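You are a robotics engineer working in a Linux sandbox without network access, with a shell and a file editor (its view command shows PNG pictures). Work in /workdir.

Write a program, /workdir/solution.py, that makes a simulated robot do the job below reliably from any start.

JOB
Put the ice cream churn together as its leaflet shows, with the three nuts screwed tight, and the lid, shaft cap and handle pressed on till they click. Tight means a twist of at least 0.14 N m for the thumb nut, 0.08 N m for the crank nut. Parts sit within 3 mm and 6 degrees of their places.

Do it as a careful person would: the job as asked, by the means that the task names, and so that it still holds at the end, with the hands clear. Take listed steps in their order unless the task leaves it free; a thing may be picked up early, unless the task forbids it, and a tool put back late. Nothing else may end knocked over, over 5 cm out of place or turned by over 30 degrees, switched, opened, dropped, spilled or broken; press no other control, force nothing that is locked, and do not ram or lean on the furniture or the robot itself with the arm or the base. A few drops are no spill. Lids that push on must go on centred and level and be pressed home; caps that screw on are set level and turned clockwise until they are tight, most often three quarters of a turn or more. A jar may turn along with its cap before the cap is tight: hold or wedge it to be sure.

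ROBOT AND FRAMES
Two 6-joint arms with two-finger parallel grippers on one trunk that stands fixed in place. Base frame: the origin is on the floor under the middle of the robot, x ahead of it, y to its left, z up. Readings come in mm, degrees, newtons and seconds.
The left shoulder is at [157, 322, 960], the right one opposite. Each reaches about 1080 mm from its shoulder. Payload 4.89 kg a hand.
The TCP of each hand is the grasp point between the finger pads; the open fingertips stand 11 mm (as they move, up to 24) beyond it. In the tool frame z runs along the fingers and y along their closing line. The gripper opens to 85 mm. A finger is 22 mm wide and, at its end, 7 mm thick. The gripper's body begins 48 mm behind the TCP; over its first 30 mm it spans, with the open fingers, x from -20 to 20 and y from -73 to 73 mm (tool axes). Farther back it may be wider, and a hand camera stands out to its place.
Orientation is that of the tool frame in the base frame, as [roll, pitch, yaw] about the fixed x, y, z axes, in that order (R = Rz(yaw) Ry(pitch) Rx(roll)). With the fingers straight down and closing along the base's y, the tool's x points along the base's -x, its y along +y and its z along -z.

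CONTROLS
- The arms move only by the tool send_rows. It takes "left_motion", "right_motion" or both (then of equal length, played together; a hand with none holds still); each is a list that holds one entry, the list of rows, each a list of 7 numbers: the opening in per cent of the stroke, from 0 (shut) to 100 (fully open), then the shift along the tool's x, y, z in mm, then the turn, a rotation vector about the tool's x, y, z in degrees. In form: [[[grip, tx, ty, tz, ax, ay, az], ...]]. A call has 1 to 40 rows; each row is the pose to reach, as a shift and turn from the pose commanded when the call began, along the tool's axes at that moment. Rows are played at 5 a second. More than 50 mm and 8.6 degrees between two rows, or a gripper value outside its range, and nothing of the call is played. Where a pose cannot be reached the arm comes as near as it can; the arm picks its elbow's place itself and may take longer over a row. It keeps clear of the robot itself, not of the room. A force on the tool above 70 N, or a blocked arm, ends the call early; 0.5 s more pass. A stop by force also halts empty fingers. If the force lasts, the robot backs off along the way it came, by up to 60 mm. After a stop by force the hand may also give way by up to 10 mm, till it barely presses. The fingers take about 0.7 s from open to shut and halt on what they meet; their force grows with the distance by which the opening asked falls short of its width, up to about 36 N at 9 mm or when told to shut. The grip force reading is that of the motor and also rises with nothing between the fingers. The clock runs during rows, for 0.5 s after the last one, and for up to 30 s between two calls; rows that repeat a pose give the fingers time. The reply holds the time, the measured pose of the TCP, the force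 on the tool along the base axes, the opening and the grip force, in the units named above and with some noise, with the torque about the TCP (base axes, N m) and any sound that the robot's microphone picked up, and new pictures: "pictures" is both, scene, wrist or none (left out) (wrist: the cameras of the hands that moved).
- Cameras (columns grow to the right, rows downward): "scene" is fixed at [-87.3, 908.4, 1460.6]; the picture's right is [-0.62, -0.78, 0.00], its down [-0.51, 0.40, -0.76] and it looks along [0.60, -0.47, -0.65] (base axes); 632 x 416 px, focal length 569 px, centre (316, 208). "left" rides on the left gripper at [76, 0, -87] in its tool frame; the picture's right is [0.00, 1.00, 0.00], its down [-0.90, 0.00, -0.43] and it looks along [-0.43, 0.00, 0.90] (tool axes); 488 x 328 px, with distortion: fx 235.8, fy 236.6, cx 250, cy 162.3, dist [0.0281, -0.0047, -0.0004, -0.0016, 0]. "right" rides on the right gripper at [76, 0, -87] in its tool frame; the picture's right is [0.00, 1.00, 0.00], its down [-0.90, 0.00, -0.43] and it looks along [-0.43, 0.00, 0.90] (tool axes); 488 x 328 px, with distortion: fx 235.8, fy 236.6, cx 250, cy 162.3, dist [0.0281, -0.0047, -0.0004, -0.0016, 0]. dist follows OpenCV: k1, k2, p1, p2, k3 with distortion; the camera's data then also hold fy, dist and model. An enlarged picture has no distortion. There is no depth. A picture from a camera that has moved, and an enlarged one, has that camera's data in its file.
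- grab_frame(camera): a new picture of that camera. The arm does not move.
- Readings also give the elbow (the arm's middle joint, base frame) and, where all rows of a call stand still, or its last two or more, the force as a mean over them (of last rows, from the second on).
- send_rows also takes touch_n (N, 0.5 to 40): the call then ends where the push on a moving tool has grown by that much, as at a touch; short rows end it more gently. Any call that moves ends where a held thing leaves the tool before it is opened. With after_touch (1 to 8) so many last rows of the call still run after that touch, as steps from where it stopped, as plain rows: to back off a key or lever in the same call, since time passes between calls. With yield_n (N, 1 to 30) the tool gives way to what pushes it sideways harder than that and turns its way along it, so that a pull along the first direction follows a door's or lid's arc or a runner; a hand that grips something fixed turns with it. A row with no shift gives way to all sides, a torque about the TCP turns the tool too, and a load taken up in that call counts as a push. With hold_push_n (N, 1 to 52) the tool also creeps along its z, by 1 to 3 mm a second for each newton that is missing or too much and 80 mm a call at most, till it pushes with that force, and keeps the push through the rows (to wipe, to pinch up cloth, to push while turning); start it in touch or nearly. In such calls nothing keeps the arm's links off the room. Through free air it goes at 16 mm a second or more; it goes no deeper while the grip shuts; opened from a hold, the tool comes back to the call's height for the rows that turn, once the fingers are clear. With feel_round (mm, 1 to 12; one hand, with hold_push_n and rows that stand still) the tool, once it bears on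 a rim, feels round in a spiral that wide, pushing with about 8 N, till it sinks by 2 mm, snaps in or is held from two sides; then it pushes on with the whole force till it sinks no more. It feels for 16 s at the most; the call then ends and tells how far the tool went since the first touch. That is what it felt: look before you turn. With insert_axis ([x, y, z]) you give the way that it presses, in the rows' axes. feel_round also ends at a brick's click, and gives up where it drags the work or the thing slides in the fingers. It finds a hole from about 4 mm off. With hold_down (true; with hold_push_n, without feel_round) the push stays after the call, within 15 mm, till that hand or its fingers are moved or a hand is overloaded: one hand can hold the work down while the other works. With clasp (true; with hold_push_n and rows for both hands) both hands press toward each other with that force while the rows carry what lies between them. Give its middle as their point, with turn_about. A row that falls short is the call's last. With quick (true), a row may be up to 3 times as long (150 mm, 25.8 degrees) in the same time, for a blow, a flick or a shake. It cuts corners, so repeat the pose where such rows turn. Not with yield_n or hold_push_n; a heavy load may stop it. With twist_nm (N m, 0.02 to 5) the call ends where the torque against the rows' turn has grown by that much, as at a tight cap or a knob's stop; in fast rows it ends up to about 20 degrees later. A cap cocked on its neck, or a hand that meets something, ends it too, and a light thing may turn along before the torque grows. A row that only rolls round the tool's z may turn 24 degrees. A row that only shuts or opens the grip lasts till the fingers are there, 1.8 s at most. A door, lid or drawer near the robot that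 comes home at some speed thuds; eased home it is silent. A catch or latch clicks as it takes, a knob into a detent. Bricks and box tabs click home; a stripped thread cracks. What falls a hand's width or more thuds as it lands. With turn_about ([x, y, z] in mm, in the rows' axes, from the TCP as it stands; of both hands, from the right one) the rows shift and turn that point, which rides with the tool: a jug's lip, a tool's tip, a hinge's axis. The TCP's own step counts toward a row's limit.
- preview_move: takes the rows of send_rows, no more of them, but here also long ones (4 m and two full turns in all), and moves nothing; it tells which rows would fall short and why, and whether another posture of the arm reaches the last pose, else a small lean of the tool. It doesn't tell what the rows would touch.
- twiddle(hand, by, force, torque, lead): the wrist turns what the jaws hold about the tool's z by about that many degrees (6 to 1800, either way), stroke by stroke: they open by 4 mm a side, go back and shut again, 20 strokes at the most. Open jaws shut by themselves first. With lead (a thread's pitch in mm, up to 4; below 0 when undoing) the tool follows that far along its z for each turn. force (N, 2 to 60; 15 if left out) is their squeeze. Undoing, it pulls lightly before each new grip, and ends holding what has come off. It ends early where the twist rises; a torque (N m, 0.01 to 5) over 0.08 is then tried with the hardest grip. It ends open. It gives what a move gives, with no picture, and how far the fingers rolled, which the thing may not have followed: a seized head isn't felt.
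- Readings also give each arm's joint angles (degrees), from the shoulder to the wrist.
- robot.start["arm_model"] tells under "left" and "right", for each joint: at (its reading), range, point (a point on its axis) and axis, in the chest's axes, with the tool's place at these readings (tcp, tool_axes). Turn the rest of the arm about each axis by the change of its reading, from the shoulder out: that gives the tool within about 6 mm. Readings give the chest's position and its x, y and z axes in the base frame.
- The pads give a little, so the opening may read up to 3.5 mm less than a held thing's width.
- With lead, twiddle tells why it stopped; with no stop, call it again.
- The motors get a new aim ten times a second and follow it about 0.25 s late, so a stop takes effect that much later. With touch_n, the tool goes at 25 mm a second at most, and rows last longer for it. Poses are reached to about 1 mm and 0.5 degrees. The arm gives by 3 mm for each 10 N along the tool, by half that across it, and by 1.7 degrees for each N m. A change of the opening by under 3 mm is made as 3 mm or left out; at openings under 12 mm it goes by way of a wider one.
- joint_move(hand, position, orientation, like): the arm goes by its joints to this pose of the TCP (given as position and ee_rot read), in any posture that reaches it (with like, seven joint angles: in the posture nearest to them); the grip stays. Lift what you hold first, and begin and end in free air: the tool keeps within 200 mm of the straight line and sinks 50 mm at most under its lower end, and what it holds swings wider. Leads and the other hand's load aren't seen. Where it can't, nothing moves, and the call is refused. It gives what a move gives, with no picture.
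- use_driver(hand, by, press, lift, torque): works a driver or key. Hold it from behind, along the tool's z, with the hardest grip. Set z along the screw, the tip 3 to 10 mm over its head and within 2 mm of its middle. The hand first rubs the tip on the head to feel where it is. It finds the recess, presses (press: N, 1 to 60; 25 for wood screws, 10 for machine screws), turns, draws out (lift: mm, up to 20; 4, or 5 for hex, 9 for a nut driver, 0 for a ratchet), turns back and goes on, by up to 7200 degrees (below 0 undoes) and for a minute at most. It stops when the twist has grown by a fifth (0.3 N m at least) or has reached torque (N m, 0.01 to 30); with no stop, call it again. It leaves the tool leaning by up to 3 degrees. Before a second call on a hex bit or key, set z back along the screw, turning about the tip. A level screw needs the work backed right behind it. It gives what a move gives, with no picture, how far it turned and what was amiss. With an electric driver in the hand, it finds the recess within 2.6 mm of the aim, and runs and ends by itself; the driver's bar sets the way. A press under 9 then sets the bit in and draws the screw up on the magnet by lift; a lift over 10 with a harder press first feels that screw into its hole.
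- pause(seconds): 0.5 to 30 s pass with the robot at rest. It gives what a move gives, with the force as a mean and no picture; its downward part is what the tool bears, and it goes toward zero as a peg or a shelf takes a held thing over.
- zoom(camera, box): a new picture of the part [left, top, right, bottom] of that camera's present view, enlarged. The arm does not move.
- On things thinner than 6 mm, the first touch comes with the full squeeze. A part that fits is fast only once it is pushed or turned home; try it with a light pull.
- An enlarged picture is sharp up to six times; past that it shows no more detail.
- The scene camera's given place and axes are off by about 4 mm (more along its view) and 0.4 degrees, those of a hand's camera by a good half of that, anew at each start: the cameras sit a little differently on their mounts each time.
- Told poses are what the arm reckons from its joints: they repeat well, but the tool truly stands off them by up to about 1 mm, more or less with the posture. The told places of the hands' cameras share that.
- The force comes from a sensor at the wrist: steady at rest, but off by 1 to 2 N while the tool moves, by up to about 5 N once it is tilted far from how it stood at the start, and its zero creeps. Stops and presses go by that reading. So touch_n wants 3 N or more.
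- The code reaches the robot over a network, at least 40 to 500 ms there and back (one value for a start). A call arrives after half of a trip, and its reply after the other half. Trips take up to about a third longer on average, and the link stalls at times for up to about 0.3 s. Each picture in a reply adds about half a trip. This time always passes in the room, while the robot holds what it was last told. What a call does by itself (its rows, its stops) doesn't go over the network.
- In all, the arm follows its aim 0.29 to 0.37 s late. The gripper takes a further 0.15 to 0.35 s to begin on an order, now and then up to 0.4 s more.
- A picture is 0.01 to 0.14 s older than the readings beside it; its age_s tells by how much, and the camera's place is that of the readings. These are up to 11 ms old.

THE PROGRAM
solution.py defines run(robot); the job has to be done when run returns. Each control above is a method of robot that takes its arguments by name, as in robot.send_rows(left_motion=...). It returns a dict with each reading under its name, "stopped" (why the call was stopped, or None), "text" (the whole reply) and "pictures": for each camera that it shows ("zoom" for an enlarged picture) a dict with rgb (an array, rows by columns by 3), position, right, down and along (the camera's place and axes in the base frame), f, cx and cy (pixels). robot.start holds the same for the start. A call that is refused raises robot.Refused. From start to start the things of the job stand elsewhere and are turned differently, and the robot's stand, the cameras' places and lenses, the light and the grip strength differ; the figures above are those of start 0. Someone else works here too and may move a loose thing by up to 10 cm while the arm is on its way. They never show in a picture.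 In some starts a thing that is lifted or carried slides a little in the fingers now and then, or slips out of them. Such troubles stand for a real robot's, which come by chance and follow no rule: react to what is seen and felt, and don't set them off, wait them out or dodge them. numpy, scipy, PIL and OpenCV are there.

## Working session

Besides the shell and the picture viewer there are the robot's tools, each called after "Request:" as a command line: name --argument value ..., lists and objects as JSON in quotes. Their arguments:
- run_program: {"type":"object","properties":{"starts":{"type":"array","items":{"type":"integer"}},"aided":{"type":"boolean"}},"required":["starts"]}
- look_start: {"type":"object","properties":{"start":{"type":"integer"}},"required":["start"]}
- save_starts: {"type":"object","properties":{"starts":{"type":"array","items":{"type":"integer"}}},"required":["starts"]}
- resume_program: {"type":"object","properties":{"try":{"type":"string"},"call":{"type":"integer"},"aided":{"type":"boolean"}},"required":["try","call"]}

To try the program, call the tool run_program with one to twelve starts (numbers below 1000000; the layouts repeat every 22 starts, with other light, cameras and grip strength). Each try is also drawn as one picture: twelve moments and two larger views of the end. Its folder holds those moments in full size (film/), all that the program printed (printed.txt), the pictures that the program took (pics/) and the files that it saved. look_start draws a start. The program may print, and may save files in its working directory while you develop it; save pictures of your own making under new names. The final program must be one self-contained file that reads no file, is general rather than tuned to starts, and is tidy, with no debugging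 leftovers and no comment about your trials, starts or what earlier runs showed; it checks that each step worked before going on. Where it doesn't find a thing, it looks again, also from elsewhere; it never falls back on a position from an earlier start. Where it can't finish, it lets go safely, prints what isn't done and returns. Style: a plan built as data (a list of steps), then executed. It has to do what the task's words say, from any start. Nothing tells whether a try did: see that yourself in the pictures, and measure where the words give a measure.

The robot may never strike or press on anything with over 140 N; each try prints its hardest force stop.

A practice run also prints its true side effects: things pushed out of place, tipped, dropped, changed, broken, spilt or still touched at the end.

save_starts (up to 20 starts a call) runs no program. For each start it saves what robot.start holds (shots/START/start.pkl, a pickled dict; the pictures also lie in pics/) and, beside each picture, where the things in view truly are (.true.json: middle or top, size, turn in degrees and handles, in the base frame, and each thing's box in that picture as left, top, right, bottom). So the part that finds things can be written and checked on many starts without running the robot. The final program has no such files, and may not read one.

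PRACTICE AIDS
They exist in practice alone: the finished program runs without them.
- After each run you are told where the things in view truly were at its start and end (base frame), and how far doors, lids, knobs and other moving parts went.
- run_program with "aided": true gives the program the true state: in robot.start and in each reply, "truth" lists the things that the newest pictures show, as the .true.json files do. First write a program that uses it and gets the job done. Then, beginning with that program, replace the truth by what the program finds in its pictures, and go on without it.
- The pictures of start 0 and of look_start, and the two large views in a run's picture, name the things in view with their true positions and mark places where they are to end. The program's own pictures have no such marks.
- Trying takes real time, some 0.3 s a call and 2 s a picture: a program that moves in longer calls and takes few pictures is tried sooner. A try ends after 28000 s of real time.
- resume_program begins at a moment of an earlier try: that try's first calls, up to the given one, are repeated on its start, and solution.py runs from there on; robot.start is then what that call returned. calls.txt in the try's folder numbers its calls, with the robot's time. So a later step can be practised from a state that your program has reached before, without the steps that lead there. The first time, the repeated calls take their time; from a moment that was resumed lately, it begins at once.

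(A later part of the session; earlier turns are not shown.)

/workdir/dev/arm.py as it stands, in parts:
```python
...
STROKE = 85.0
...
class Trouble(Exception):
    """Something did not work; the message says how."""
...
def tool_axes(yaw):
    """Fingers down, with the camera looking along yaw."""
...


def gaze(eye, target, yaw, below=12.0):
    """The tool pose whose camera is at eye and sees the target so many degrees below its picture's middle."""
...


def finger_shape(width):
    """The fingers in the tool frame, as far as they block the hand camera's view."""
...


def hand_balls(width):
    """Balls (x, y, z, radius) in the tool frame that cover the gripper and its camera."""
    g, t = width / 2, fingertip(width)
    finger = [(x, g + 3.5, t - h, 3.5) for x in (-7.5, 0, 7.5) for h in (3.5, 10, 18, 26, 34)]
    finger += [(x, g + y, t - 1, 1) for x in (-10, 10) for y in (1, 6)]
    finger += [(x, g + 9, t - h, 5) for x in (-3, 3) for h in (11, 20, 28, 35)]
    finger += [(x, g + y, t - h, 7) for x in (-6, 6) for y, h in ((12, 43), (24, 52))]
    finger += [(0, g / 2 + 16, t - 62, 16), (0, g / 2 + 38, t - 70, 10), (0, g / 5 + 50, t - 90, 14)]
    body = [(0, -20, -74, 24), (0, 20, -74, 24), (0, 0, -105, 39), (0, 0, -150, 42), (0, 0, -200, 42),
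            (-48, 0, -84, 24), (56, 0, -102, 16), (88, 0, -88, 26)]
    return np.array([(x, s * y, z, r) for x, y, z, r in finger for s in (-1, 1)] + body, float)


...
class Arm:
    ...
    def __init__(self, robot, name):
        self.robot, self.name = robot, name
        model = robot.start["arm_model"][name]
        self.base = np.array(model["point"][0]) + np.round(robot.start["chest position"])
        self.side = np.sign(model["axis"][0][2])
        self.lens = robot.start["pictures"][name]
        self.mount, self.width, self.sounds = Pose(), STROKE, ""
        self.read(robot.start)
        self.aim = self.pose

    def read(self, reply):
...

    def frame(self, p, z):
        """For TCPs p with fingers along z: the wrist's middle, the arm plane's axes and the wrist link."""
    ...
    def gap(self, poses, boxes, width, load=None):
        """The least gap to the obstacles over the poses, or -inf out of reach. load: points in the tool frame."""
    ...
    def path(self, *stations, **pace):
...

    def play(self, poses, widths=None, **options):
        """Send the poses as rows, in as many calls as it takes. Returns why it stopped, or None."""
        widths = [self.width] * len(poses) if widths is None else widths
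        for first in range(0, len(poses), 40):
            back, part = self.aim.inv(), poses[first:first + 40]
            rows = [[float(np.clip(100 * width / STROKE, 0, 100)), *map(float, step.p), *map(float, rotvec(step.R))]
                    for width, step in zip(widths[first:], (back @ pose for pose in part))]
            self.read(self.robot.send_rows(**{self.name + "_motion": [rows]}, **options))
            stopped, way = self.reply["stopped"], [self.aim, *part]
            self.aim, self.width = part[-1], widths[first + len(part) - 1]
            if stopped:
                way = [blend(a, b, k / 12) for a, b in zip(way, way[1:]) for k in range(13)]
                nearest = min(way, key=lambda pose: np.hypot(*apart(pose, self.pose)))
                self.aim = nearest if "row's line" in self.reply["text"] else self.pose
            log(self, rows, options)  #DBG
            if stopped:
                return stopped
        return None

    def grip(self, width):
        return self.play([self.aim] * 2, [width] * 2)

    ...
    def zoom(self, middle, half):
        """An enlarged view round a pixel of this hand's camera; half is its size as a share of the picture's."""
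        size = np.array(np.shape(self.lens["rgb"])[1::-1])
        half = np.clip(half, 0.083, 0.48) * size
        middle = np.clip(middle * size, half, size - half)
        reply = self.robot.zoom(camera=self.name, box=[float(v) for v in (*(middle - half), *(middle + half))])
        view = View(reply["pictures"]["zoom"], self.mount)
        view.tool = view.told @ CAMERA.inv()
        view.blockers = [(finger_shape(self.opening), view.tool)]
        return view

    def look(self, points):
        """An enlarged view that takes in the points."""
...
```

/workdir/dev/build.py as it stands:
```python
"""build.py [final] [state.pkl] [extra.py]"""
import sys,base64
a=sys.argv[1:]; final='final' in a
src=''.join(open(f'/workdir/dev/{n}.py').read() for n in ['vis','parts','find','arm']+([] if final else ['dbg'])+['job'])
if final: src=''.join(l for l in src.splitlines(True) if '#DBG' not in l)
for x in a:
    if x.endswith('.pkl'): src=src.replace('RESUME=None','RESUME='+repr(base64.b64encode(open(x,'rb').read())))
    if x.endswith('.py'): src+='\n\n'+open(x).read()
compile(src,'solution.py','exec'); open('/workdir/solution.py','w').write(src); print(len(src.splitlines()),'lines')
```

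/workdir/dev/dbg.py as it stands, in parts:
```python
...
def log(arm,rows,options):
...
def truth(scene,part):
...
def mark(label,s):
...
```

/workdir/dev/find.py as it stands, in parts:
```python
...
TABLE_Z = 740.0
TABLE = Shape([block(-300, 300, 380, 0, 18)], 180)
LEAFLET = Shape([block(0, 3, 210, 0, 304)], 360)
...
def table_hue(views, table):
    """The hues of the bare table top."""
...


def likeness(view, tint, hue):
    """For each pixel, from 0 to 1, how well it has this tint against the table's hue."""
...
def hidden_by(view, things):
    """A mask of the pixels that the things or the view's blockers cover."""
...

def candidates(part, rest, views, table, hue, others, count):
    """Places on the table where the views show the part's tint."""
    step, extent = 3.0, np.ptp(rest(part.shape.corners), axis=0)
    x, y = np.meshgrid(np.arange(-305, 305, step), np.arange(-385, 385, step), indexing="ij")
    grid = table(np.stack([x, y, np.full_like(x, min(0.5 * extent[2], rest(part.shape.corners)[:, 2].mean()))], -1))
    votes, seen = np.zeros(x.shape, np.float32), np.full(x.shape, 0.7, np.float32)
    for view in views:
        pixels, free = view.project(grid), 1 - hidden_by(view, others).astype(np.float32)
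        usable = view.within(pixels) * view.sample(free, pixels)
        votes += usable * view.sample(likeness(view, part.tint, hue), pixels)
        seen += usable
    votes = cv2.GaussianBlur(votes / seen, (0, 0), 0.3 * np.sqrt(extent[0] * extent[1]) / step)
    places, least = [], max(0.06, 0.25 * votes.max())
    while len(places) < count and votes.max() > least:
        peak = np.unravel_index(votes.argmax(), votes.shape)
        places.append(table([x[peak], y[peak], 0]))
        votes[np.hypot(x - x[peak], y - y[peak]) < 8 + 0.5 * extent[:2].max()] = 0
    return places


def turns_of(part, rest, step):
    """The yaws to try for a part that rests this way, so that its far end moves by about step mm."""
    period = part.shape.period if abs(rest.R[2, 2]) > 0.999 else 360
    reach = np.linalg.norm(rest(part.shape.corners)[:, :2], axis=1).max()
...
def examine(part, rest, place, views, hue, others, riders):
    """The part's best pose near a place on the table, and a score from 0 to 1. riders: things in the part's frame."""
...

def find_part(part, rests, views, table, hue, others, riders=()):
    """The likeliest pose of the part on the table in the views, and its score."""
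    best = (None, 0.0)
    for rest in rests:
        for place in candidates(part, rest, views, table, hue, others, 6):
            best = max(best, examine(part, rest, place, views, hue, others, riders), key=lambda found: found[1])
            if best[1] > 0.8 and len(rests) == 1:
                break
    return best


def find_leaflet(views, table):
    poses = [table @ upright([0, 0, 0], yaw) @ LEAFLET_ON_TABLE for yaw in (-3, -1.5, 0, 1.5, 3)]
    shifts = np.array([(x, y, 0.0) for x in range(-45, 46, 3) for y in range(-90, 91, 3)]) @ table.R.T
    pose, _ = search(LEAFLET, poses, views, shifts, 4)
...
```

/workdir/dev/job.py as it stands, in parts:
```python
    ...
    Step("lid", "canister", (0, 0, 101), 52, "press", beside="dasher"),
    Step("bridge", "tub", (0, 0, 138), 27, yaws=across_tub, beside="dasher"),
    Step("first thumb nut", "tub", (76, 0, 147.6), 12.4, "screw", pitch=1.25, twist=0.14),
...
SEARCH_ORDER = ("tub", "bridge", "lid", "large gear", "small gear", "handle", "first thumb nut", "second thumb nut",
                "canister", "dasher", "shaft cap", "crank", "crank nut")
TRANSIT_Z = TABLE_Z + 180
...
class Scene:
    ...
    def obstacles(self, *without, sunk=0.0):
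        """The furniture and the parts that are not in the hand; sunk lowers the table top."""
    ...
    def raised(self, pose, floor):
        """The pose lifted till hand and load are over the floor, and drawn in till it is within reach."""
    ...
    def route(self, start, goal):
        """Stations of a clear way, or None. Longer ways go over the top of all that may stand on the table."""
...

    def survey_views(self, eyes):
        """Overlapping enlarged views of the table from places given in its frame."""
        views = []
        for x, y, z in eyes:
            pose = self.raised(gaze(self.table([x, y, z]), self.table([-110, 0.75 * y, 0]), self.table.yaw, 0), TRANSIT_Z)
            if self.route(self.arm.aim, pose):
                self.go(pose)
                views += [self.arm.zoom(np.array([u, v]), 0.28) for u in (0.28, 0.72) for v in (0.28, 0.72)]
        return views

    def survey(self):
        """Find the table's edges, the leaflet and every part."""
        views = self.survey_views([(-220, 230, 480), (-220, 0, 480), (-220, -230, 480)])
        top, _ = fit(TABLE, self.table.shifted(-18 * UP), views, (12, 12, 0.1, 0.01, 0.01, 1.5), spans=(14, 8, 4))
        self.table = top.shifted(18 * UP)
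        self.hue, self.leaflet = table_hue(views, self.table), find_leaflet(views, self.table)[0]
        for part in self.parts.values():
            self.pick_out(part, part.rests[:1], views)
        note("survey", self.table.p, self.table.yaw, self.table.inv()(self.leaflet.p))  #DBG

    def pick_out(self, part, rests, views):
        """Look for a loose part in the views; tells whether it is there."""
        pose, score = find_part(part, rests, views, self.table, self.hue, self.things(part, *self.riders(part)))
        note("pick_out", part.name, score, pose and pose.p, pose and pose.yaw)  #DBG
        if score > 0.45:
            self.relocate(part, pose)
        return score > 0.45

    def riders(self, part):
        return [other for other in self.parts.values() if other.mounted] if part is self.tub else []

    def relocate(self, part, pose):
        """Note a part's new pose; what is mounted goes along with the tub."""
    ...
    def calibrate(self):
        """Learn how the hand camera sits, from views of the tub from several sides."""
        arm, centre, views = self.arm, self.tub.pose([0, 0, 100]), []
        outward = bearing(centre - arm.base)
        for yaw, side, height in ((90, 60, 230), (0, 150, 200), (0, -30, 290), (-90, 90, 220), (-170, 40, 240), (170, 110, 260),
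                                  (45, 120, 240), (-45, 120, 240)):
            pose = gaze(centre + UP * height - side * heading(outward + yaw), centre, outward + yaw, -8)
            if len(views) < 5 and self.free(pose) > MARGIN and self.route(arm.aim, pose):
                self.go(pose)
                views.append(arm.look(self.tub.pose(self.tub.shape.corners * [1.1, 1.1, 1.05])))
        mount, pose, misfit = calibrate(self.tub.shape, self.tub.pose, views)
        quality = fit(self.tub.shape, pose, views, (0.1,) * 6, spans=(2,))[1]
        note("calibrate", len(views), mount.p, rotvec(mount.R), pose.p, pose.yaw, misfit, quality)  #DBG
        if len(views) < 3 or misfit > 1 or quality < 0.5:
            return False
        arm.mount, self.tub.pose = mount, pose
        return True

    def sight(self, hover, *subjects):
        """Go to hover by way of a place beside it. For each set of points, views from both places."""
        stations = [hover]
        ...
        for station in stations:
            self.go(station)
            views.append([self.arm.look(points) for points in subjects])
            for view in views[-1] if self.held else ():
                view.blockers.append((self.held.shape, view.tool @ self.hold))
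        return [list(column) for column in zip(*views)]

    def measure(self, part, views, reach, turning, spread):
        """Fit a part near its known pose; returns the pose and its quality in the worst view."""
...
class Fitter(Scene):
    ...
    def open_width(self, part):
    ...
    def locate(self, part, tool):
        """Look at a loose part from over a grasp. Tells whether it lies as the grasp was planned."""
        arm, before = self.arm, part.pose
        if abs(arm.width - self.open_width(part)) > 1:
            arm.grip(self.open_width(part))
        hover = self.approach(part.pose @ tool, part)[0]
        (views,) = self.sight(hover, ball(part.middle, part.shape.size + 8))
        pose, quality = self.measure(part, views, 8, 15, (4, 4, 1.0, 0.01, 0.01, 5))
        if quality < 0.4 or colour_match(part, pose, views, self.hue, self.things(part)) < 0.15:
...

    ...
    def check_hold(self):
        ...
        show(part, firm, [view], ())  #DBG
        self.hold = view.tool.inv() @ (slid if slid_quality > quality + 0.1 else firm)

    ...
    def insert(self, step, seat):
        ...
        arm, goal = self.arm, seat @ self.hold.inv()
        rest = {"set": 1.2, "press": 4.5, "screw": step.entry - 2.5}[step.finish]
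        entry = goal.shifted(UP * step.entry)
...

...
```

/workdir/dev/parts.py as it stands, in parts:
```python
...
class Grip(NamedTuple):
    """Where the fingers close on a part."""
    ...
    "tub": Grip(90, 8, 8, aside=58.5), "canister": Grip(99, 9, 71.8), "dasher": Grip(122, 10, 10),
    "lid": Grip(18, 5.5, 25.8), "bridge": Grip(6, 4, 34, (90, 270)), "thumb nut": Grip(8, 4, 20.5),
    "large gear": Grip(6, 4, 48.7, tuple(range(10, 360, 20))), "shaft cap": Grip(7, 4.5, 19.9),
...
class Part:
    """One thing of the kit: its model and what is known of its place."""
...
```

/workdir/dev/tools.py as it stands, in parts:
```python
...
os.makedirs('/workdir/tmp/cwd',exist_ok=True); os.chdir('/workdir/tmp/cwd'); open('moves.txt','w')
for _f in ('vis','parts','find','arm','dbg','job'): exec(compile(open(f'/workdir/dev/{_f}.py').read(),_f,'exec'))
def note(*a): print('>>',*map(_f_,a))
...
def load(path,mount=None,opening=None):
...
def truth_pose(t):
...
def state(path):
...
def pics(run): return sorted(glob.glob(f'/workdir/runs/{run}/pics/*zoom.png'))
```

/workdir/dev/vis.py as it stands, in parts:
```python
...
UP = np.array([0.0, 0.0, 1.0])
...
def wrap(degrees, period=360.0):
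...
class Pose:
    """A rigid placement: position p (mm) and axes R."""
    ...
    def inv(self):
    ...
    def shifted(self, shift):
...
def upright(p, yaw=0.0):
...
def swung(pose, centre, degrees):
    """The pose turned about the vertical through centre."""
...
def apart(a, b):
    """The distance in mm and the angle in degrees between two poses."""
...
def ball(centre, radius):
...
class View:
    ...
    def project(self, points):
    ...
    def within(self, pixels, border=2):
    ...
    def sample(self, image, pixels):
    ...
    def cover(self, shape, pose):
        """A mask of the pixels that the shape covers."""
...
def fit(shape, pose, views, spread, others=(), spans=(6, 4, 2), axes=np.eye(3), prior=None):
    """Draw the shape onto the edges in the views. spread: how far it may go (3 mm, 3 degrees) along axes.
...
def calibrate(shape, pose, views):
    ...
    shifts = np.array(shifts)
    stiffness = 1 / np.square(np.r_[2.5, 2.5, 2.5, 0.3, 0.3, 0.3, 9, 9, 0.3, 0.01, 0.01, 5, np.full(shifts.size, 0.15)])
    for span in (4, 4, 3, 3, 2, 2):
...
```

View /workdir/tmp/a.png

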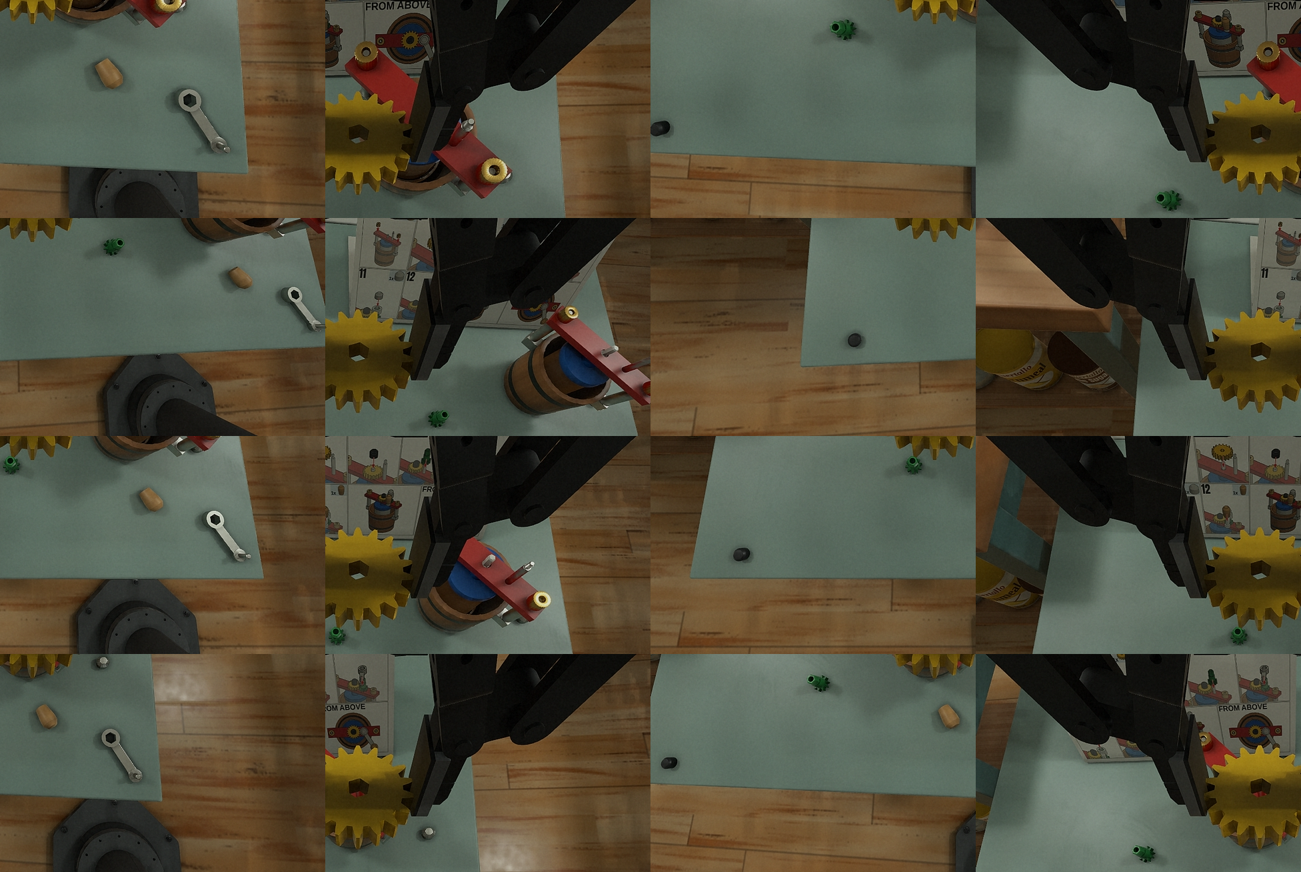

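```bash
cd /workdir; cat > dev/ed.py <<'EOF'
import re
def sub(f,a,b):
    f='/workdir/dev/'+f+'.py'; s=open(f).read(); assert s.count(a)==1,(f,s.count(a),a); open(f,'w').write(s.replace(a,b))
def method(f,name,new):
    """replace def name(...) block (top-level or method) by new text"""
    f='/workdir/dev/'+f+'.py'; s=open(f).read()
    m=list(re.finditer(r'^( *)def '+name+r'\(',s,re.M)); assert len(m)==1,(name,len(m)); m=m[0]; ind=len(m.group(1))
    lines=s[m.start():].splitlines(True); n=1
    while n<len(lines) and (not lines[n].strip() or len(lines[n])-len(lines[n].lstrip())>ind): n+=1
    while not lines[n-1].strip(): n-=1
    open(f,'w').write(s[:m.start()]+new.lstrip('\n')+''.join(lines[n:]))
EOF
cat > tmp/e.py <<'EOF'
exec(open('/workdir/dev/ed.py').read())
method('find','candidates','''
def candidates(part, rest, views, table, hue, others, count):
    """Places on the table where the views show the part's tint."""
    corners, step = rest(part.shape.corners), 3.0
    extent = np.ptp(corners, axis=0)
    x, y = np.meshgrid(np.arange(-305, 305, step), np.arange(-385, 385, step), indexing="ij")
    grid = table(np.stack([x, y, np.full_like(x, min(corners[:, 2].min() + 0.5 * extent[2], corners[:, 2].mean()))], -1))
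    votes, seen = np.zeros(x.shape, np.float32), np.full(x.shape, 0.7, np.float32)
    for view in views:
        pixels, free = view.project(grid), 1 - hidden_by(view, others).astype(np.float32)
        if part.tint[0] < 0 and part.tint[1] < -0.1:  # the wooden floor has such a tint too
            free *= view.cover(TABLE, table.shifted(-18 * UP))
        usable = view.within(pixels) * view.sample(free, pixels)
        votes += usable * view.sample(likeness(view, part.tint, hue), pixels)
        seen += usable
    votes = cv2.GaussianBlur(votes / seen, (0, 0), 0.3 * np.sqrt(extent[0] * extent[1]) / step)
    places, least = [], max(0.06, 0.25 * votes.max())
    while len(places) < count and votes.max() > least:
        peak = np.unravel_index(votes.argmax(), votes.shape)
        places.append(table([x[peak], y[peak], 0]))
        votes[np.hypot(x - x[peak], y - y[peak]) < 8 + 0.5 * extent[:2].max()] = 0
    return places
''')
method('find','find_part','''
def find_part(part, rests, views, table, hue, others, riders=()):
    """The likeliest pose of the part on the table in the views, and its score. riders: what is mounted on it."""
    best, seats = (None, 0.0), [part.pose.inv() @ rider.pose for rider in riders]
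    beacons = [(rider, seat) for rider, seat in zip(riders, seats) if rider.kind in ("lid", "bridge")]
    riders = [(rider.shape, seat) for rider, seat in zip(riders, seats)]
    for rest in rests:
        for beacon, seat in (*beacons, (part, rest)):
            for place in candidates(beacon, seat, views, table, hue, others, 6 if beacon is part else 1):
                best = max(best, examine(part, rest, place, views, hue, others, riders), key=lambda found: found[1])
                if best[1] > 0.8 and len(rests) == 1:
                    return best
    return best
''')
sub('arm','for y, h in ((12, 43), (24, 52))]','for y, h in ((12, 43), (21, 49), (28, 50))]')
sub('arm','''            log(self, rows, options)  #DBG
            if stopped:
                return stopped''','''            log(self, rows, options)  #DBG
            if stopped and "row's line" not in stopped:
                self.wait()
                self.aim = self.pose
            if stopped:
                return stopped''')
sub('arm','''                nearest = min(way, key=lambda pose: np.hypot(*apart(pose, self.pose)))
                self.aim = nearest if "row's line" in self.reply["text"] else self.pose
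''','''                self.aim = min(way, key=lambda pose: np.hypot(*apart(pose, self.pose)))
''')
method('arm','settle','''
    def wait(self):
        self.read(self.robot.pause(seconds=0.5))
        log(self, [], "wait")  #DBG

    def twist(self, readings=3):
        """The torque on the tool about the vertical, as a mean of some readings."""
        torques = [self.moment[2]]
        while len(torques) < readings:
            self.wait()
            torques.append(self.moment[2])
        return float(np.mean(torques))
''')
sub('arm','''self.mount, self.width, self.sounds = Pose(), STROKE, ""''','''self.mount, self.width, self.sounds = Pose(), STROKE, ""
        self.in_hand = []  # shapes that ride with the tool, with their poses in its frame''')
sub('arm','''        view.blockers = [(finger_shape(self.opening), view.tool)]
''','''        view.blockers = [(finger_shape(self.opening), view.tool)]
''')
sub('arm','''
        self.in_hand = []  # shapes that ride with the tool, with their poses in its frame''','')
sub('parts','"thumb nut": Grip(8, 4, 20.5)','"thumb nut": Grip(10, 3.5, 20.5)')
method('job','survey_views','''
    def past_hand(self, view):
        """The view, knowing that the held part hides some of it."""
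        if self.held:
            view.blockers.append((self.held.shape, view.tool @ self.hold))
        return view

    def survey_views(self, eyes):
        """Overlapping enlarged views of the table from places given in its frame."""
        views = []
        for x, y, z in eyes:
            eye, target = self.table([x, y, z]), self.table([max(x, -110), 0.75 * y, 0])
            pose = self.raised(gaze(eye, target, self.table.yaw, -18 if self.held else 0), TRANSIT_Z)
            if self.route(self.arm.aim, pose):
                self.go(pose, width=STROKE)
                views += [self.past_hand(self.arm.zoom(np.array([u, v]), 0.28))
                          for u in (0.28, 0.72) for v in ((0.28,) if self.held else (0.28, 0.72))]
        return views
''')
method('job','go','''
    def go(self, goal, width=None):
        """Move through free air. Empty fingers take the given width on the last of the way."""
        arm = self.arm
        way = self.route(arm.aim, goal)
        if way is None:
            raise Trouble("no clear way for the arm")
        poses = arm.path(*way, step=60 if self.held else 100, swing=20, eased=True) + [goal]
        widths = [arm.width] * len(poses)
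        if width and not self.held:
            widths[-3:] = [width] * len(widths[-3:])
        stopped = arm.play(poses, widths, quick=True)
        arm.aim = arm.pose
        if stopped:
            raise Trouble(f"the arm was stopped on its way ({stopped})")
''')
method('job','pick_out','''
    def pick_out(self, part, rests, views):
        """Look for a loose part in the views; tells whether it is there."""
        riders = self.riders(part)
        pose, score = find_part(part, rests, views, self.table, self.hue, self.things(part, self.held, *riders), riders)
        note("pick_out", part.name, score, pose and pose.p, pose and pose.yaw, pose and pose.tilt)  #DBG
        if score > 0.45:
            if riders and abs(wrap(pose.yaw - part.pose.yaw)) > 90:
                pose = swung(pose, pose.p, 180)
            self.relocate(part, pose)
        return score > 0.45
''')
sub('job','''            views.append([self.arm.look(points) for points in subjects])
            for view in views[-1] if self.held else ():
                view.blockers.append((self.held.shape, view.tool @ self.hold))
''','''            views.append([self.past_hand(self.arm.look(points)) for points in subjects])
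''')
sub('job','''    def sight(self, hover, *subjects):''','''    def sight(self, hover, *subjects, width=None):''')
sub('job','''            self.go(station)
''','''            self.go(station, width)
''')
sub('job','''        arm, before = self.arm, part.pose
        if abs(arm.width - self.open_width(part)) > 1:
            arm.grip(self.open_width(part))
''','''        before = part.pose
''')
sub('job','ball(part.middle, part.shape.size + 8))\n        pose, quality = self.measure(part, views, 8, 15','ball(part.middle, part.shape.size + 8), width=self.open_width(part))\n        pose, quality = self.measure(part, views, 8, 15')
sub('job','calibrate(self.tub.shape, self.tub.pose, views)','calibrate(self.tub.shape, upright([*self.tub.pose.p[:2], TABLE_Z], self.tub.pose.yaw), views)')
sub('vis','9, 9, 0.3, 0.01, 0.01, 5,','9, 9, 0.1, 0.01, 0.01, 5,')
sub('job','''        self.hold = view.tool.inv() @ (slid if slid_quality > quality + 0.1 else firm)''','''        shifted = np.linalg.norm(slid(part.shape.centre) - firm(part.shape.centre)) > 1 or apart(slid, firm)[1] > 1.5
        self.hold = view.tool.inv() @ (slid if shifted and slid_quality > quality - 0.02 else firm)''')
sub('job',', yaws=across_tub, beside="dasher")',', yaws=across_tub)')
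sub('job','''rest = {"set": 1.2, "press": 4.5, "screw": step.entry - 2.5}[step.finish]''','''rest = step.entry - 2 if step.finish == "screw" else 4.8''')
method('job','screw','''
    def sweep(self, part, seat):
        """The widest range of the wrist's roll in which the hand can turn on a seated nut."""
        arm, boxes, tool = self.arm, self.obstacles(part, self.tub), seat @ self.hold.inv()
        best = run = []
        for roll in range(-165, 166, 5):
            clear = arm.gap([swung(tool, seat.p, roll - arm.roll(tool))], boxes, part.grip.width + 7) > 2.5
            run = run + [roll] if clear else []
            best = max(best, run, key=len)
        if len(best) < 10:
            raise Trouble(f"there is no room to turn the {part.name}")
        return best[0], best[-1]

    def twirl(self, roll, pitch=0.0, pace=22.0):
        """Rows that turn the hand about the held nut to this roll of the wrist, following its thread."""
        arm = self.arm
        start, by = Pose([*arm.pose.p[:2], arm.aim.p[2]], tool_axes(arm.aim.yaw + 180)), roll - arm.roll(arm.aim)
        return [swung(start, start(self.hold.p), angle).shifted(UP * pitch * angle / 360)
                for angle in np.linspace(0, by, int(abs(by) / pace) + 2)[1:]]

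    def regrip(self, roll):
        """Open, turn back and take the nut again."""
        arm, part = self.arm, self.held
        back = self.twirl(roll)
        arm.play([arm.aim, *back, back[-1], back[-1]], [part.grip.width + 7] * (len(back) + 2) + [0], quick=True)
        if abs(arm.opening - part.grip.width) > 4:
            raise Trouble(f"the {part.name} is not between the fingers")

    def screw(self, step, seat, left):
        """Turn the held nut down, stroke by stroke, and then little by little till it is tight."""
        arm, part = self.arm, self.held
        low, high = self.sweep(part, seat)
        note("sweep", low, high)  #DBG
        zero = arm.twist()
        arm.play([arm.aim.shifted(-UP)])
        if not low <= arm.roll(arm.aim) <= high:
            arm.play(self.twirl(high), quick=True)
        stopped = None
        while not stopped:
            roll = arm.roll(arm.aim)
            if left < -3:
                raise Trouble(f"the {part.name} does not draw tight")
            if roll < low + 10:
                self.regrip(high)
                continue
            brisk = (left - 0.8) * 360 / step.pitch
            rows = self.twirl(max(low, roll - brisk), step.pitch) if brisk > 40 else self.twirl(low, step.pitch, 6)[:40]
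            stopped = arm.play(rows, twist_nm=0.1, quick=brisk > 40)
            left -= step.pitch * (roll - arm.roll(arm.aim)) / 360
            note("stroke", left, arm.force, arm.moment, stopped)  #DBG
        mark("tighten " + step.part, self)  #DBG
        for _ in range(25):
            if arm.roll(arm.aim) < low:
                self.regrip(high)
            arm.play(self.twirl(arm.roll(arm.aim) - 1.5) * 2)
            arm.look(ball(seat.p, 40))  #DBG
            note("tighten", arm.roll(arm.pose), arm.force, arm.moment, zero, truth(self, part), truth(self, self.tub))  #DBG
            if arm.moment[2] - zero > step.twist + 0.05 and arm.twist() - zero > step.twist + 0.06:
                return
        raise Trouble(f"the {part.name} does not take its twist")
''')
EOF
python3 tmp/e.py; cat > tmp/t1.py <<'EOF'
exec(open('/workdir/dev/tools.py').read())
s=state('015_start0/state_243.pkl')
F=pics('015_start0'); print(len(F))
V=[load(f,s.arm.mount,48) for f in F[-28:]]
g=s.parts['large gear']; g.pose=None
for v in V: v.blockers.append((g.shape,v.tool@Pose([0,0,23],np.diag([-1,1,-1]))))
for a,b in ((0,4),(4,16),(16,28)):
    p,q=find_part(s.tub,s.tub.rests,V[a:b],s.table,s.hue,s.things(s.tub,*s.riders(s.tub)),s.riders(s.tub)); print(p and p.p,p and p.yaw,q)
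EOF
python3 tmp/t1.py; cat > tmp/f1.py <<'EOF'
exec(open('/workdir/dev/tools.py').read())
def survey_data(d):
    meta,things,tp,ty=pickle.load(open(d+'/meta.pkl','rb'))
    return [load(f,None,85) for f in sorted(glob.glob(d+'/pics/*zoom.png'))[:6]],[truth_pose(t) for t in things],upright(tp,ty)
for d in sorted(glob.glob('/workdir/runs/01[234]_start*')):
    t0=time.time(); V,P,T=survey_data(d)
    T,q=fit(TABLE,T.shifted([0,0,-18]),V,(12,12,.1,.01,.01,1.5),spans=(14,8,4)); T=T.shifted([0,0,18])
    hue=table_hue(V,T); L,ql=find_leaflet(V,T)
    others=[(LEAFLET,L)]; out=[]
    for n in SEARCH_ORDER:
        part=Part(n); t1=time.time(); p,s=find_part(part,part.rests[:1],V,T,hue,others)
        tp=[q for m,q in P if m==part.kind]
        e=min([np.linalg.norm(p(part.shape.centre)-q(part.shape.centre)) for q in tp] or [-1]) if p else 999
        out.append(f"{n[:3]+n[-1]} {s:.2f}"+(f" ERR{e:.0f}" if e>7 else ''))
        if p and s>.45: others.append((part.shape,p))
    print(d[18:],f'{time.time()-t0:.0f}s','|'.join(out),flush=True)
EOF
python3 tmp/f1.py
```

```text
131
[566.39 239.24 740.03] 53.27194104510515 0.06859289293048863
[587.15 245.26 738.92] 44.19302218599986 0.7660099038744143
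[587.07 245.48 739.65] 44.43956975760872 0.8448783213738406
start1 6s tubb 0.90|brie 0.92|lidd 0.97|larr 0.93|smar 0.84|hane 0.83|firt 0.93|sect 0.80|canr 0.75|dasr 0.81|shap 0.85|crak 0.84|crat 0.80
start15 8s tubb 0.86|brie 0.93|lidd 0.95|larr 0.92|smar 0.81|hane 0.88|firt 0.83|sect 0.81|canr 0.66|dasr 0.80|shap 0.78|crak 0.54|crat 0.84
start6 6s tubb 0.91|brie 0.91|lidd 0.92|larr 0.83|smar 0.77|hane 0.87|firt 0.82|sect 0.86|canr 0.64|dasr 0.80|shap 0.73|crak 0.92|crat 0.79
start9 6s tubb 0.85|brie 0.92|lidd 0.94|larr 0.85|smar 0.86|hane 0.90|firt 0.90|sect 0.95|canr 0.62|dasr 0.53 ERR46|shap 0.85|crak 0.88|crat 0.81
start0 6s tubb 0.89|brie 0.94|lidd 0.97|larr 0.92|smar 0.84|hane 0.91|firt 0.97|sect 0.91|canr 0.77|dasr 0.88|shap 0.79|crak 0.94|crat 0.81
start3 6s tubb 0.92|brie 0.96|lidd 0.90|larr 0.78|smar 0.85|hane 0.89|firt 0.92|sect 0.95|canr 0.87|dasr 0.84|shap 0.80|crak 0.92|crat 0.80
start24 6s tubb 0.87|brie 0.89|lidd 0.92|larr 0.86|smar 0.72|hane 0.90|firt 0.86|sect 0.81|canr 0.66|dasr 0.81|shap 0.79|crak 0.87|crat 0.76 ERR555
start26 6s tubb 0.89|brie 0.91|lidd 0.95|larr 0.75|smar 0.76|hane 0.85|firt 0.85|sect 0.93|canr 0.62|dasr 0.82|shap 0.76|crak 0.91|crat 0.78
start27 8s tubb 0.89|brie 0.82|lidd 0.92|larr 0.93|smar 0.79|hane 0.91|firt 0.88|sect 0.85|canr 0.65|dasr 0.82|shap 0.73|crak 0.65|crat 0.75
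start29 5s tubb 0.91|brie 0.95|lidd 0.95|larr 0.92|smar 0.81|hane 0.89|firt 0.91|sect 0.89|canr 0.71|dasr 0.86|shap 0.80|crak 0.87|crat 0.82
start30 5s tubb 0.84|brie 0.93|lidd 0.93|larr 0.88|smar 0.81|hane 0.87|firt 0.84|sect 0.89|canr 0.75|dasr 0.84|shap 0.76|crak 0.89|crat 0.75
start31 8s tubb 0.93|brie 0.91|lidd 0.96|larr 0.92|smar 0.89|hane 0.91|firt 0.94|sect 0.95|canr 0.39 ERR160|dasr 0.83|shap 0.50|crak 0.71|crat 0.80
start32 7s tubb 0.85|brie 0.91|lidd 0.89|larr 0.85|smar 0.76|hane 0.82|firt 0.91|sect 0.00 ERR999|canr 0.62|dasr 0.79|shap 0.70|crak 0.88|crat 0.76
start33 5s tubb 0.90|brie 0.94|lidd 0.93|larr 0.89|smar 0.82|hane 0.84|firt 0.95|sect 0.87|canr 0.71|dasr 0.84|shap 0.77|crak 0.80|crat 0.75
start34 9s tubb 0.89|brie 0.86|lidd 0.91|larr 0.78|smar 0.72|hane 0.88|firt 0.87|sect 0.84|canr 0.56|dasr 0.81|shap 0.77|crak 0.69|crat 0.71
start35 6s tubb 0.91|brie 0.91|lidd 0.83|larr 0.92|smar 0.79|hane 0.89|firt 0.90|sect 0.94|canr 0.79|dasr 0.86|shap 0.77|crak 0.95|crat 0.76
start36 6s tubb 0.92|brie 0.93|lidd 0.95|larr 0.93|smar 0.74 ERR7|hane 0.83|firt 0.91|sect 0.97|canr 0.65|dasr 0.82|shap 0.77|crak 0.92|crat 0.77
start37 9s tubb 0.89|brie 0.92|lidd 0.94|larr 0.91|smar 0.81|hane 0.89|firt 0.85|sect 0.89|canr 0.67|dasr 0.84|shap 0.76|crak 0.67 ERR243|crat 0.78
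```

```bash
cd /workdir; python3 dev/build.py
```

```text
1586 lines
```

Request:
run_program --starts '[0,4,3,6]' --aided true

```text
start 0: the program crashed; ended at 930 s after 472 calls; force stops 0; side effects: churn knob is still touched; picture: runs/016_start0/film.png
truly, at the start (base frame, mm): churn tub middle [596.0, 285.0, 820.0], turned -115.0 degrees; churn canister middle [602.0, 532.0, 794.0], turned 4.0 degrees; churn dasher middle [705.0, 643.0, 814.0], turned 12.0 degrees; gear bridge middle [426.0, 439.0, 770.0], turned -105.0 degrees; large gear middle [491.0, 603.0, 745.0], turned -76.0 degrees; small gear middle [522.0, 443.0, 760.0], turned -133.0 degrees; churn crank middle [405.0, 94.0, 753.0], turned -148.0 degrees; canister lid middle [482.0, 711.0, 751.0], turned 81.0 degrees; thumb nut middle [675.0, 739.0, 747.0], turned 8.0 degrees; thumb nut middle [582.0, 416.0, 747.0], turned 84.0 degrees; shaft cap middle [376.0, 713.0, 747.0], turned -59.0 degrees; crank nut middle [558.0, 118.0, 748.0], turned 1.0 degrees; crank handle middle [463.0, 212.0, 752.0], turned -45.0 degrees
truly, at the end (base frame, mm): churn tub middle [596.0, 274.0, 820.0], turned -123.0 degrees; churn canister middle [595.0, 273.0, 806.0], turned -34.0 degrees; churn dasher middle [592.0, 267.0, 830.0], turned -24.0 degrees; gear bridge middle [595.0, 274.0, 908.0], turned -123.0 degrees; large gear middle [595.0, 274.0, 893.0], turned -143.0 degrees; small gear middle [575.0, 245.0, 908.0], turned -160.0 degrees; churn crank middle [582.0, 276.0, 926.0], turned 79.0 degrees; canister lid middle [595.0, 273.0, 864.0], turned 29.0 degrees; thumb nut middle [554.0, 210.0, 895.0], turned -43.0 degrees; thumb nut middle [637.0, 338.0, 895.0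], turned 54.0 degrees; shaft cap middle [595.0, 273.0, 905.0], turned -125.0 degrees; crank nut middle [576.0, 245.0, 937.0], turned 10.0 degrees; crank handle middle [588.0, 310.0, 940.0], turned 59.0 degrees; churn leaflet middle [806.0, 385.0, 873.0], turned -90.0 degrees
Traceback (most recent call last):
  File "solution.py", line 1585, in run
    fitter.mount(step)
    ~~~~~~~~~~~~^^^^^^
  File "solution.py", line 1565, in mount
    self.press(step, seat)
    ~~~~~~~~~~^^^^^^^^^^^^
  File "solution.py", line 1497, in press
    raise Trouble(f"the {step.part} did not click")
<run_path>.Trouble: the handle did not click

start 4: the program crashed; ended at 200 s after 114 calls; force stops 0; side effects: none; picture: runs/016_start4/film.png
truly, at the start (base frame, mm): churn tub middle [649.0, 5.0, 820.0], turned 138.0 degrees; churn canister middle [1016.0, 158.0, 794.0], turned -135.0 degrees; churn dasher middle [768.0, 123.0, 814.0], turned 108.0 degrees; gear bridge middle [619.0, 170.0, 770.0], turned -142.0 degrees; large gear middle [874.0, 131.0, 745.0], turned -133.0 degrees; small gear middle [518.0, 78.0, 760.0], turned -114.0 degrees; churn crank middle [500.0, -83.0, 753.0], turned -122.0 degrees; canister lid middle [909.0, 215.0, 751.0], turned 50.0 degrees; thumb nut middle [719.0, 309.0, 747.0], turned 31.0 degrees; thumb nut middle [631.0, 263.0, 747.0], turned -86.0 degrees; shaft cap middle [741.0, 226.0, 747.0], turned -24.0 degrees; crank nut middle [567.0, -202.0, 748.0], turned 108.0 degrees; crank handle middle [421.0, 19.0, 752.0], turned -131.0 degrees; churn leaflet middle [835.0, -158.0, 873.0], turned -136.0 degrees
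truly, at the end (base frame, mm): churn tub middle [649.0, 5.0, 820.0], turned 138.0 degrees; churn canister middle [649.0, 5.0, 806.0], turned -149.0 degrees; churn dasher middle [655.0, 6.0, 831.0], turned 90.0 degrees; gear bridge middle [617.0, 173.0, 770.0], turned -143.0 degrees; large gear middle [874.0, 131.0, 745.0], turned -133.0 degrees; small gear middle [518.0, 78.0, 760.0], turned -114.0 degrees; churn crank middle [500.0, -83.0, 753.0], turned -122.0 degrees; canister lid middle [649.0, 5.0, 864.0], turned 34.0 degrees; thumb nut middle [719.0, 309.0, 747.0], turned 31.0 degrees; thumb nut middle [631.0, 263.0, 747.0], turned -86.0 degrees; shaft cap middle [741.0, 226.0, 747.0], turned -24.0 degrees; crank handle middle [421.0, 19.0, 752.0], turned -131.0 degrees; churn leaflet middle [835.0, -158.0, 873.0], turned -136.0 degrees
Traceback (most recent call last):
  File "solution.py", line 1585, in run
    fitter.mount(step)
    ~~~~~~~~~~~~^^^^^^
  File "solution.py", line 1561, in mount
    self.fetch(step, part)
    ~~~~~~~~~~^^^^^^^^^^^^
  File "solution.py", line 1430, in fetch
    self.take(part, tool)
    ~~~~~~~~~^^^^^^^^^^^^
  File "solution.py", line 1377, in take
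    self.check_hold()
    ~~~~~~~~~~~~~~~^^
  File "solution.py", line 1389, in check_hold
    raise Trouble(f"the {part.name} slipped out of the fingers")
<run_path>.Trouble: the bridge slipped out of the fingers

start 3: the program crashed; ended at 234 s after 135 calls; force stops 0; side effects: churn bridge is still touched; picture: runs/016_start3/film.png
truly, at the start (base frame, mm): churn tub middle [695.0, 30.0, 820.0], turned -135.0 degrees; churn canister middle [600.0, 150.0, 794.0], turned 89.0 degrees; churn dasher middle [826.0, 129.0, 814.0], turned 30.0 degrees; gear bridge middle [572.0, -91.0, 770.0], turned 147.0 degrees; large gear middle [695.0, 206.0, 745.0], turned 20.0 degrees; small gear middle [525.0, -201.0, 760.0], turned 40.0 degrees; churn crank middle [366.0, -100.0, 753.0], turned -74.0 degrees; canister lid middle [928.0, 178.0, 751.0], turned -45.0 degrees; thumb nut middle [851.0, 313.0, 747.0], turned -151.0 degrees; thumb nut middle [477.0, 80.0, 747.0], turned 167.0 degrees; shaft cap middle [746.0, 339.0, 747.0], turned 5.0 degrees; crank nut middle [507.0, -140.0, 748.0], turned 124.0 degrees; crank handle middle [429.0, -29.0, 752.0], turned -149.0 degrees; churn leaflet middle [853.0, -156.0, 873.0], turned -136.0 degrees
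truly, at the end (base frame, mm): churn tub middle [695.0, 30.0, 820.0], turned -135.0 degrees; churn canister middle [695.0, 30.0, 806.0], turned 89.0 degrees; churn dasher middle [697.0, 24.0, 831.0], turned 18.0 degrees; gear bridge middle [695.0, 29.0, 930.0], turned 40.0 degrees; large gear middle [695.0, 206.0, 745.0], turned 20.0 degrees; small gear middle [525.0, -201.0, 760.0], turned 40.0 degrees; churn crank middle [366.0, -100.0, 753.0], turned -74.0 degrees; canister lid middle [695.0, 30.0, 864.0], turned -61.0 degrees; thumb nut middle [851.0, 313.0, 747.0], turned -151.0 degrees; thumb nut middle [477.0, 80.0, 747.0], turned 167.0 degrees; shaft cap middle [746.0, 339.0, 747.0], turned 5.0 degrees; crank nut middle [507.0, -140.0, 748.0], turned 124.0 degrees; crank handle middle [429.0, -29.0, 752.0], turned -149.0 degrees; churn leaflet middle [853.0, -156.0, 873.0], turned -136.0 degrees
Traceback (most recent call last):
  File "solution.py", line 1585, in run
    fitter.mount(step)
    ~~~~~~~~~~~~^^^^^^
  File "solution.py", line 1563, in mount
    left = self.insert(step, seat)
  File "solution.py", line 1484, in insert
    raise Trouble(f"the {step.part} does not go onto its seat")
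<run_path>.Trouble: the bridge does not go onto its seat

start 6: the program crashed; ended at 363 s after 214 calls; force stops 0; side effects: churn nut1 is still touched; picture: runs/016_start6/film.png
truly, at the start (base frame, mm): churn tub middle [599.0, 501.0, 820.0], turned 94.0 degrees; churn canister middle [654.0, 652.0, 794.0], turned -80.0 degrees; churn dasher middle [696.0, 813.0, 814.0], turned -9.0 degrees; gear bridge middle [387.0, 562.0, 770.0], turned -81.0 degrees; large gear middle [421.0, 709.0, 745.0], turned -145.0 degrees; small gear middle [556.0, 347.0, 760.0], turned 108.0 degrees; churn crank middle [424.0, 377.0, 753.0], turned 94.0 degrees; canister lid middle [490.0, 811.0, 751.0], turned 12.0 degrees; thumb nut middle [384.0, 788.0, 747.0], turned -91.0 degrees; thumb nut middle [495.0, 711.0, 747.0], turned 96.0 degrees; shaft cap middle [402.0, 831.0, 747.0], turned -93.0 degrees; crank nut middle [491.0, 319.0, 748.0], turned 48.0 degrees; crank handle middle [648.0, 312.0, 752.0], turned -58.0 degrees
truly, at the end (base frame, mm): churn tub middle [599.0, 503.0, 820.0], turned 94.0 degrees; churn canister middle [598.0, 504.0, 806.0], turned -80.0 degrees; churn dasher middle [594.0, 498.0, 830.0], turned -31.0 degrees; gear bridge middle [598.0, 503.0, 908.0], turned -86.0 degrees; large gear middle [421.0, 709.0, 745.0], turned -145.0 degrees; small gear middle [556.0, 347.0, 760.0], turned 108.0 degrees; churn crank middle [424.0, 377.0, 753.0], turned 94.0 degrees; canister lid middle [598.0, 504.0, 864.0], turned -19.0 degrees; thumb nut middle [384.0, 788.0, 747.0], turned -91.0 degrees; thumb nut middle [594.0, 579.0, 895.0], turned 68.0 degrees; shaft cap middle [402.0, 831.0, 747.0], turned -93.0 degrees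; crank nut middle [491.0, 319.0, 748.0], turned 48.0 degrees; crank handle middle [648.0, 312.0, 752.0], turned -58.0 degrees; churn leaflet middle [816.0, 531.0, 873.0], turned -89.0 degrees
Traceback (most recent call last):
  File "solution.py", line 1585, in run
    fitter.mount(step)
    ~~~~~~~~~~~~^^^^^^
  File "solution.py", line 1567, in mount
    self.screw(step, seat, left)
    ~~~~~~~~~~^^^^^^^^^^^^^^^^^^
  File "solution.py", line 1557, in screw
    raise Trouble(f"the {part.name} does not take its twist")
<run_path>.Trouble: the first thumb nut does not take its twist
```

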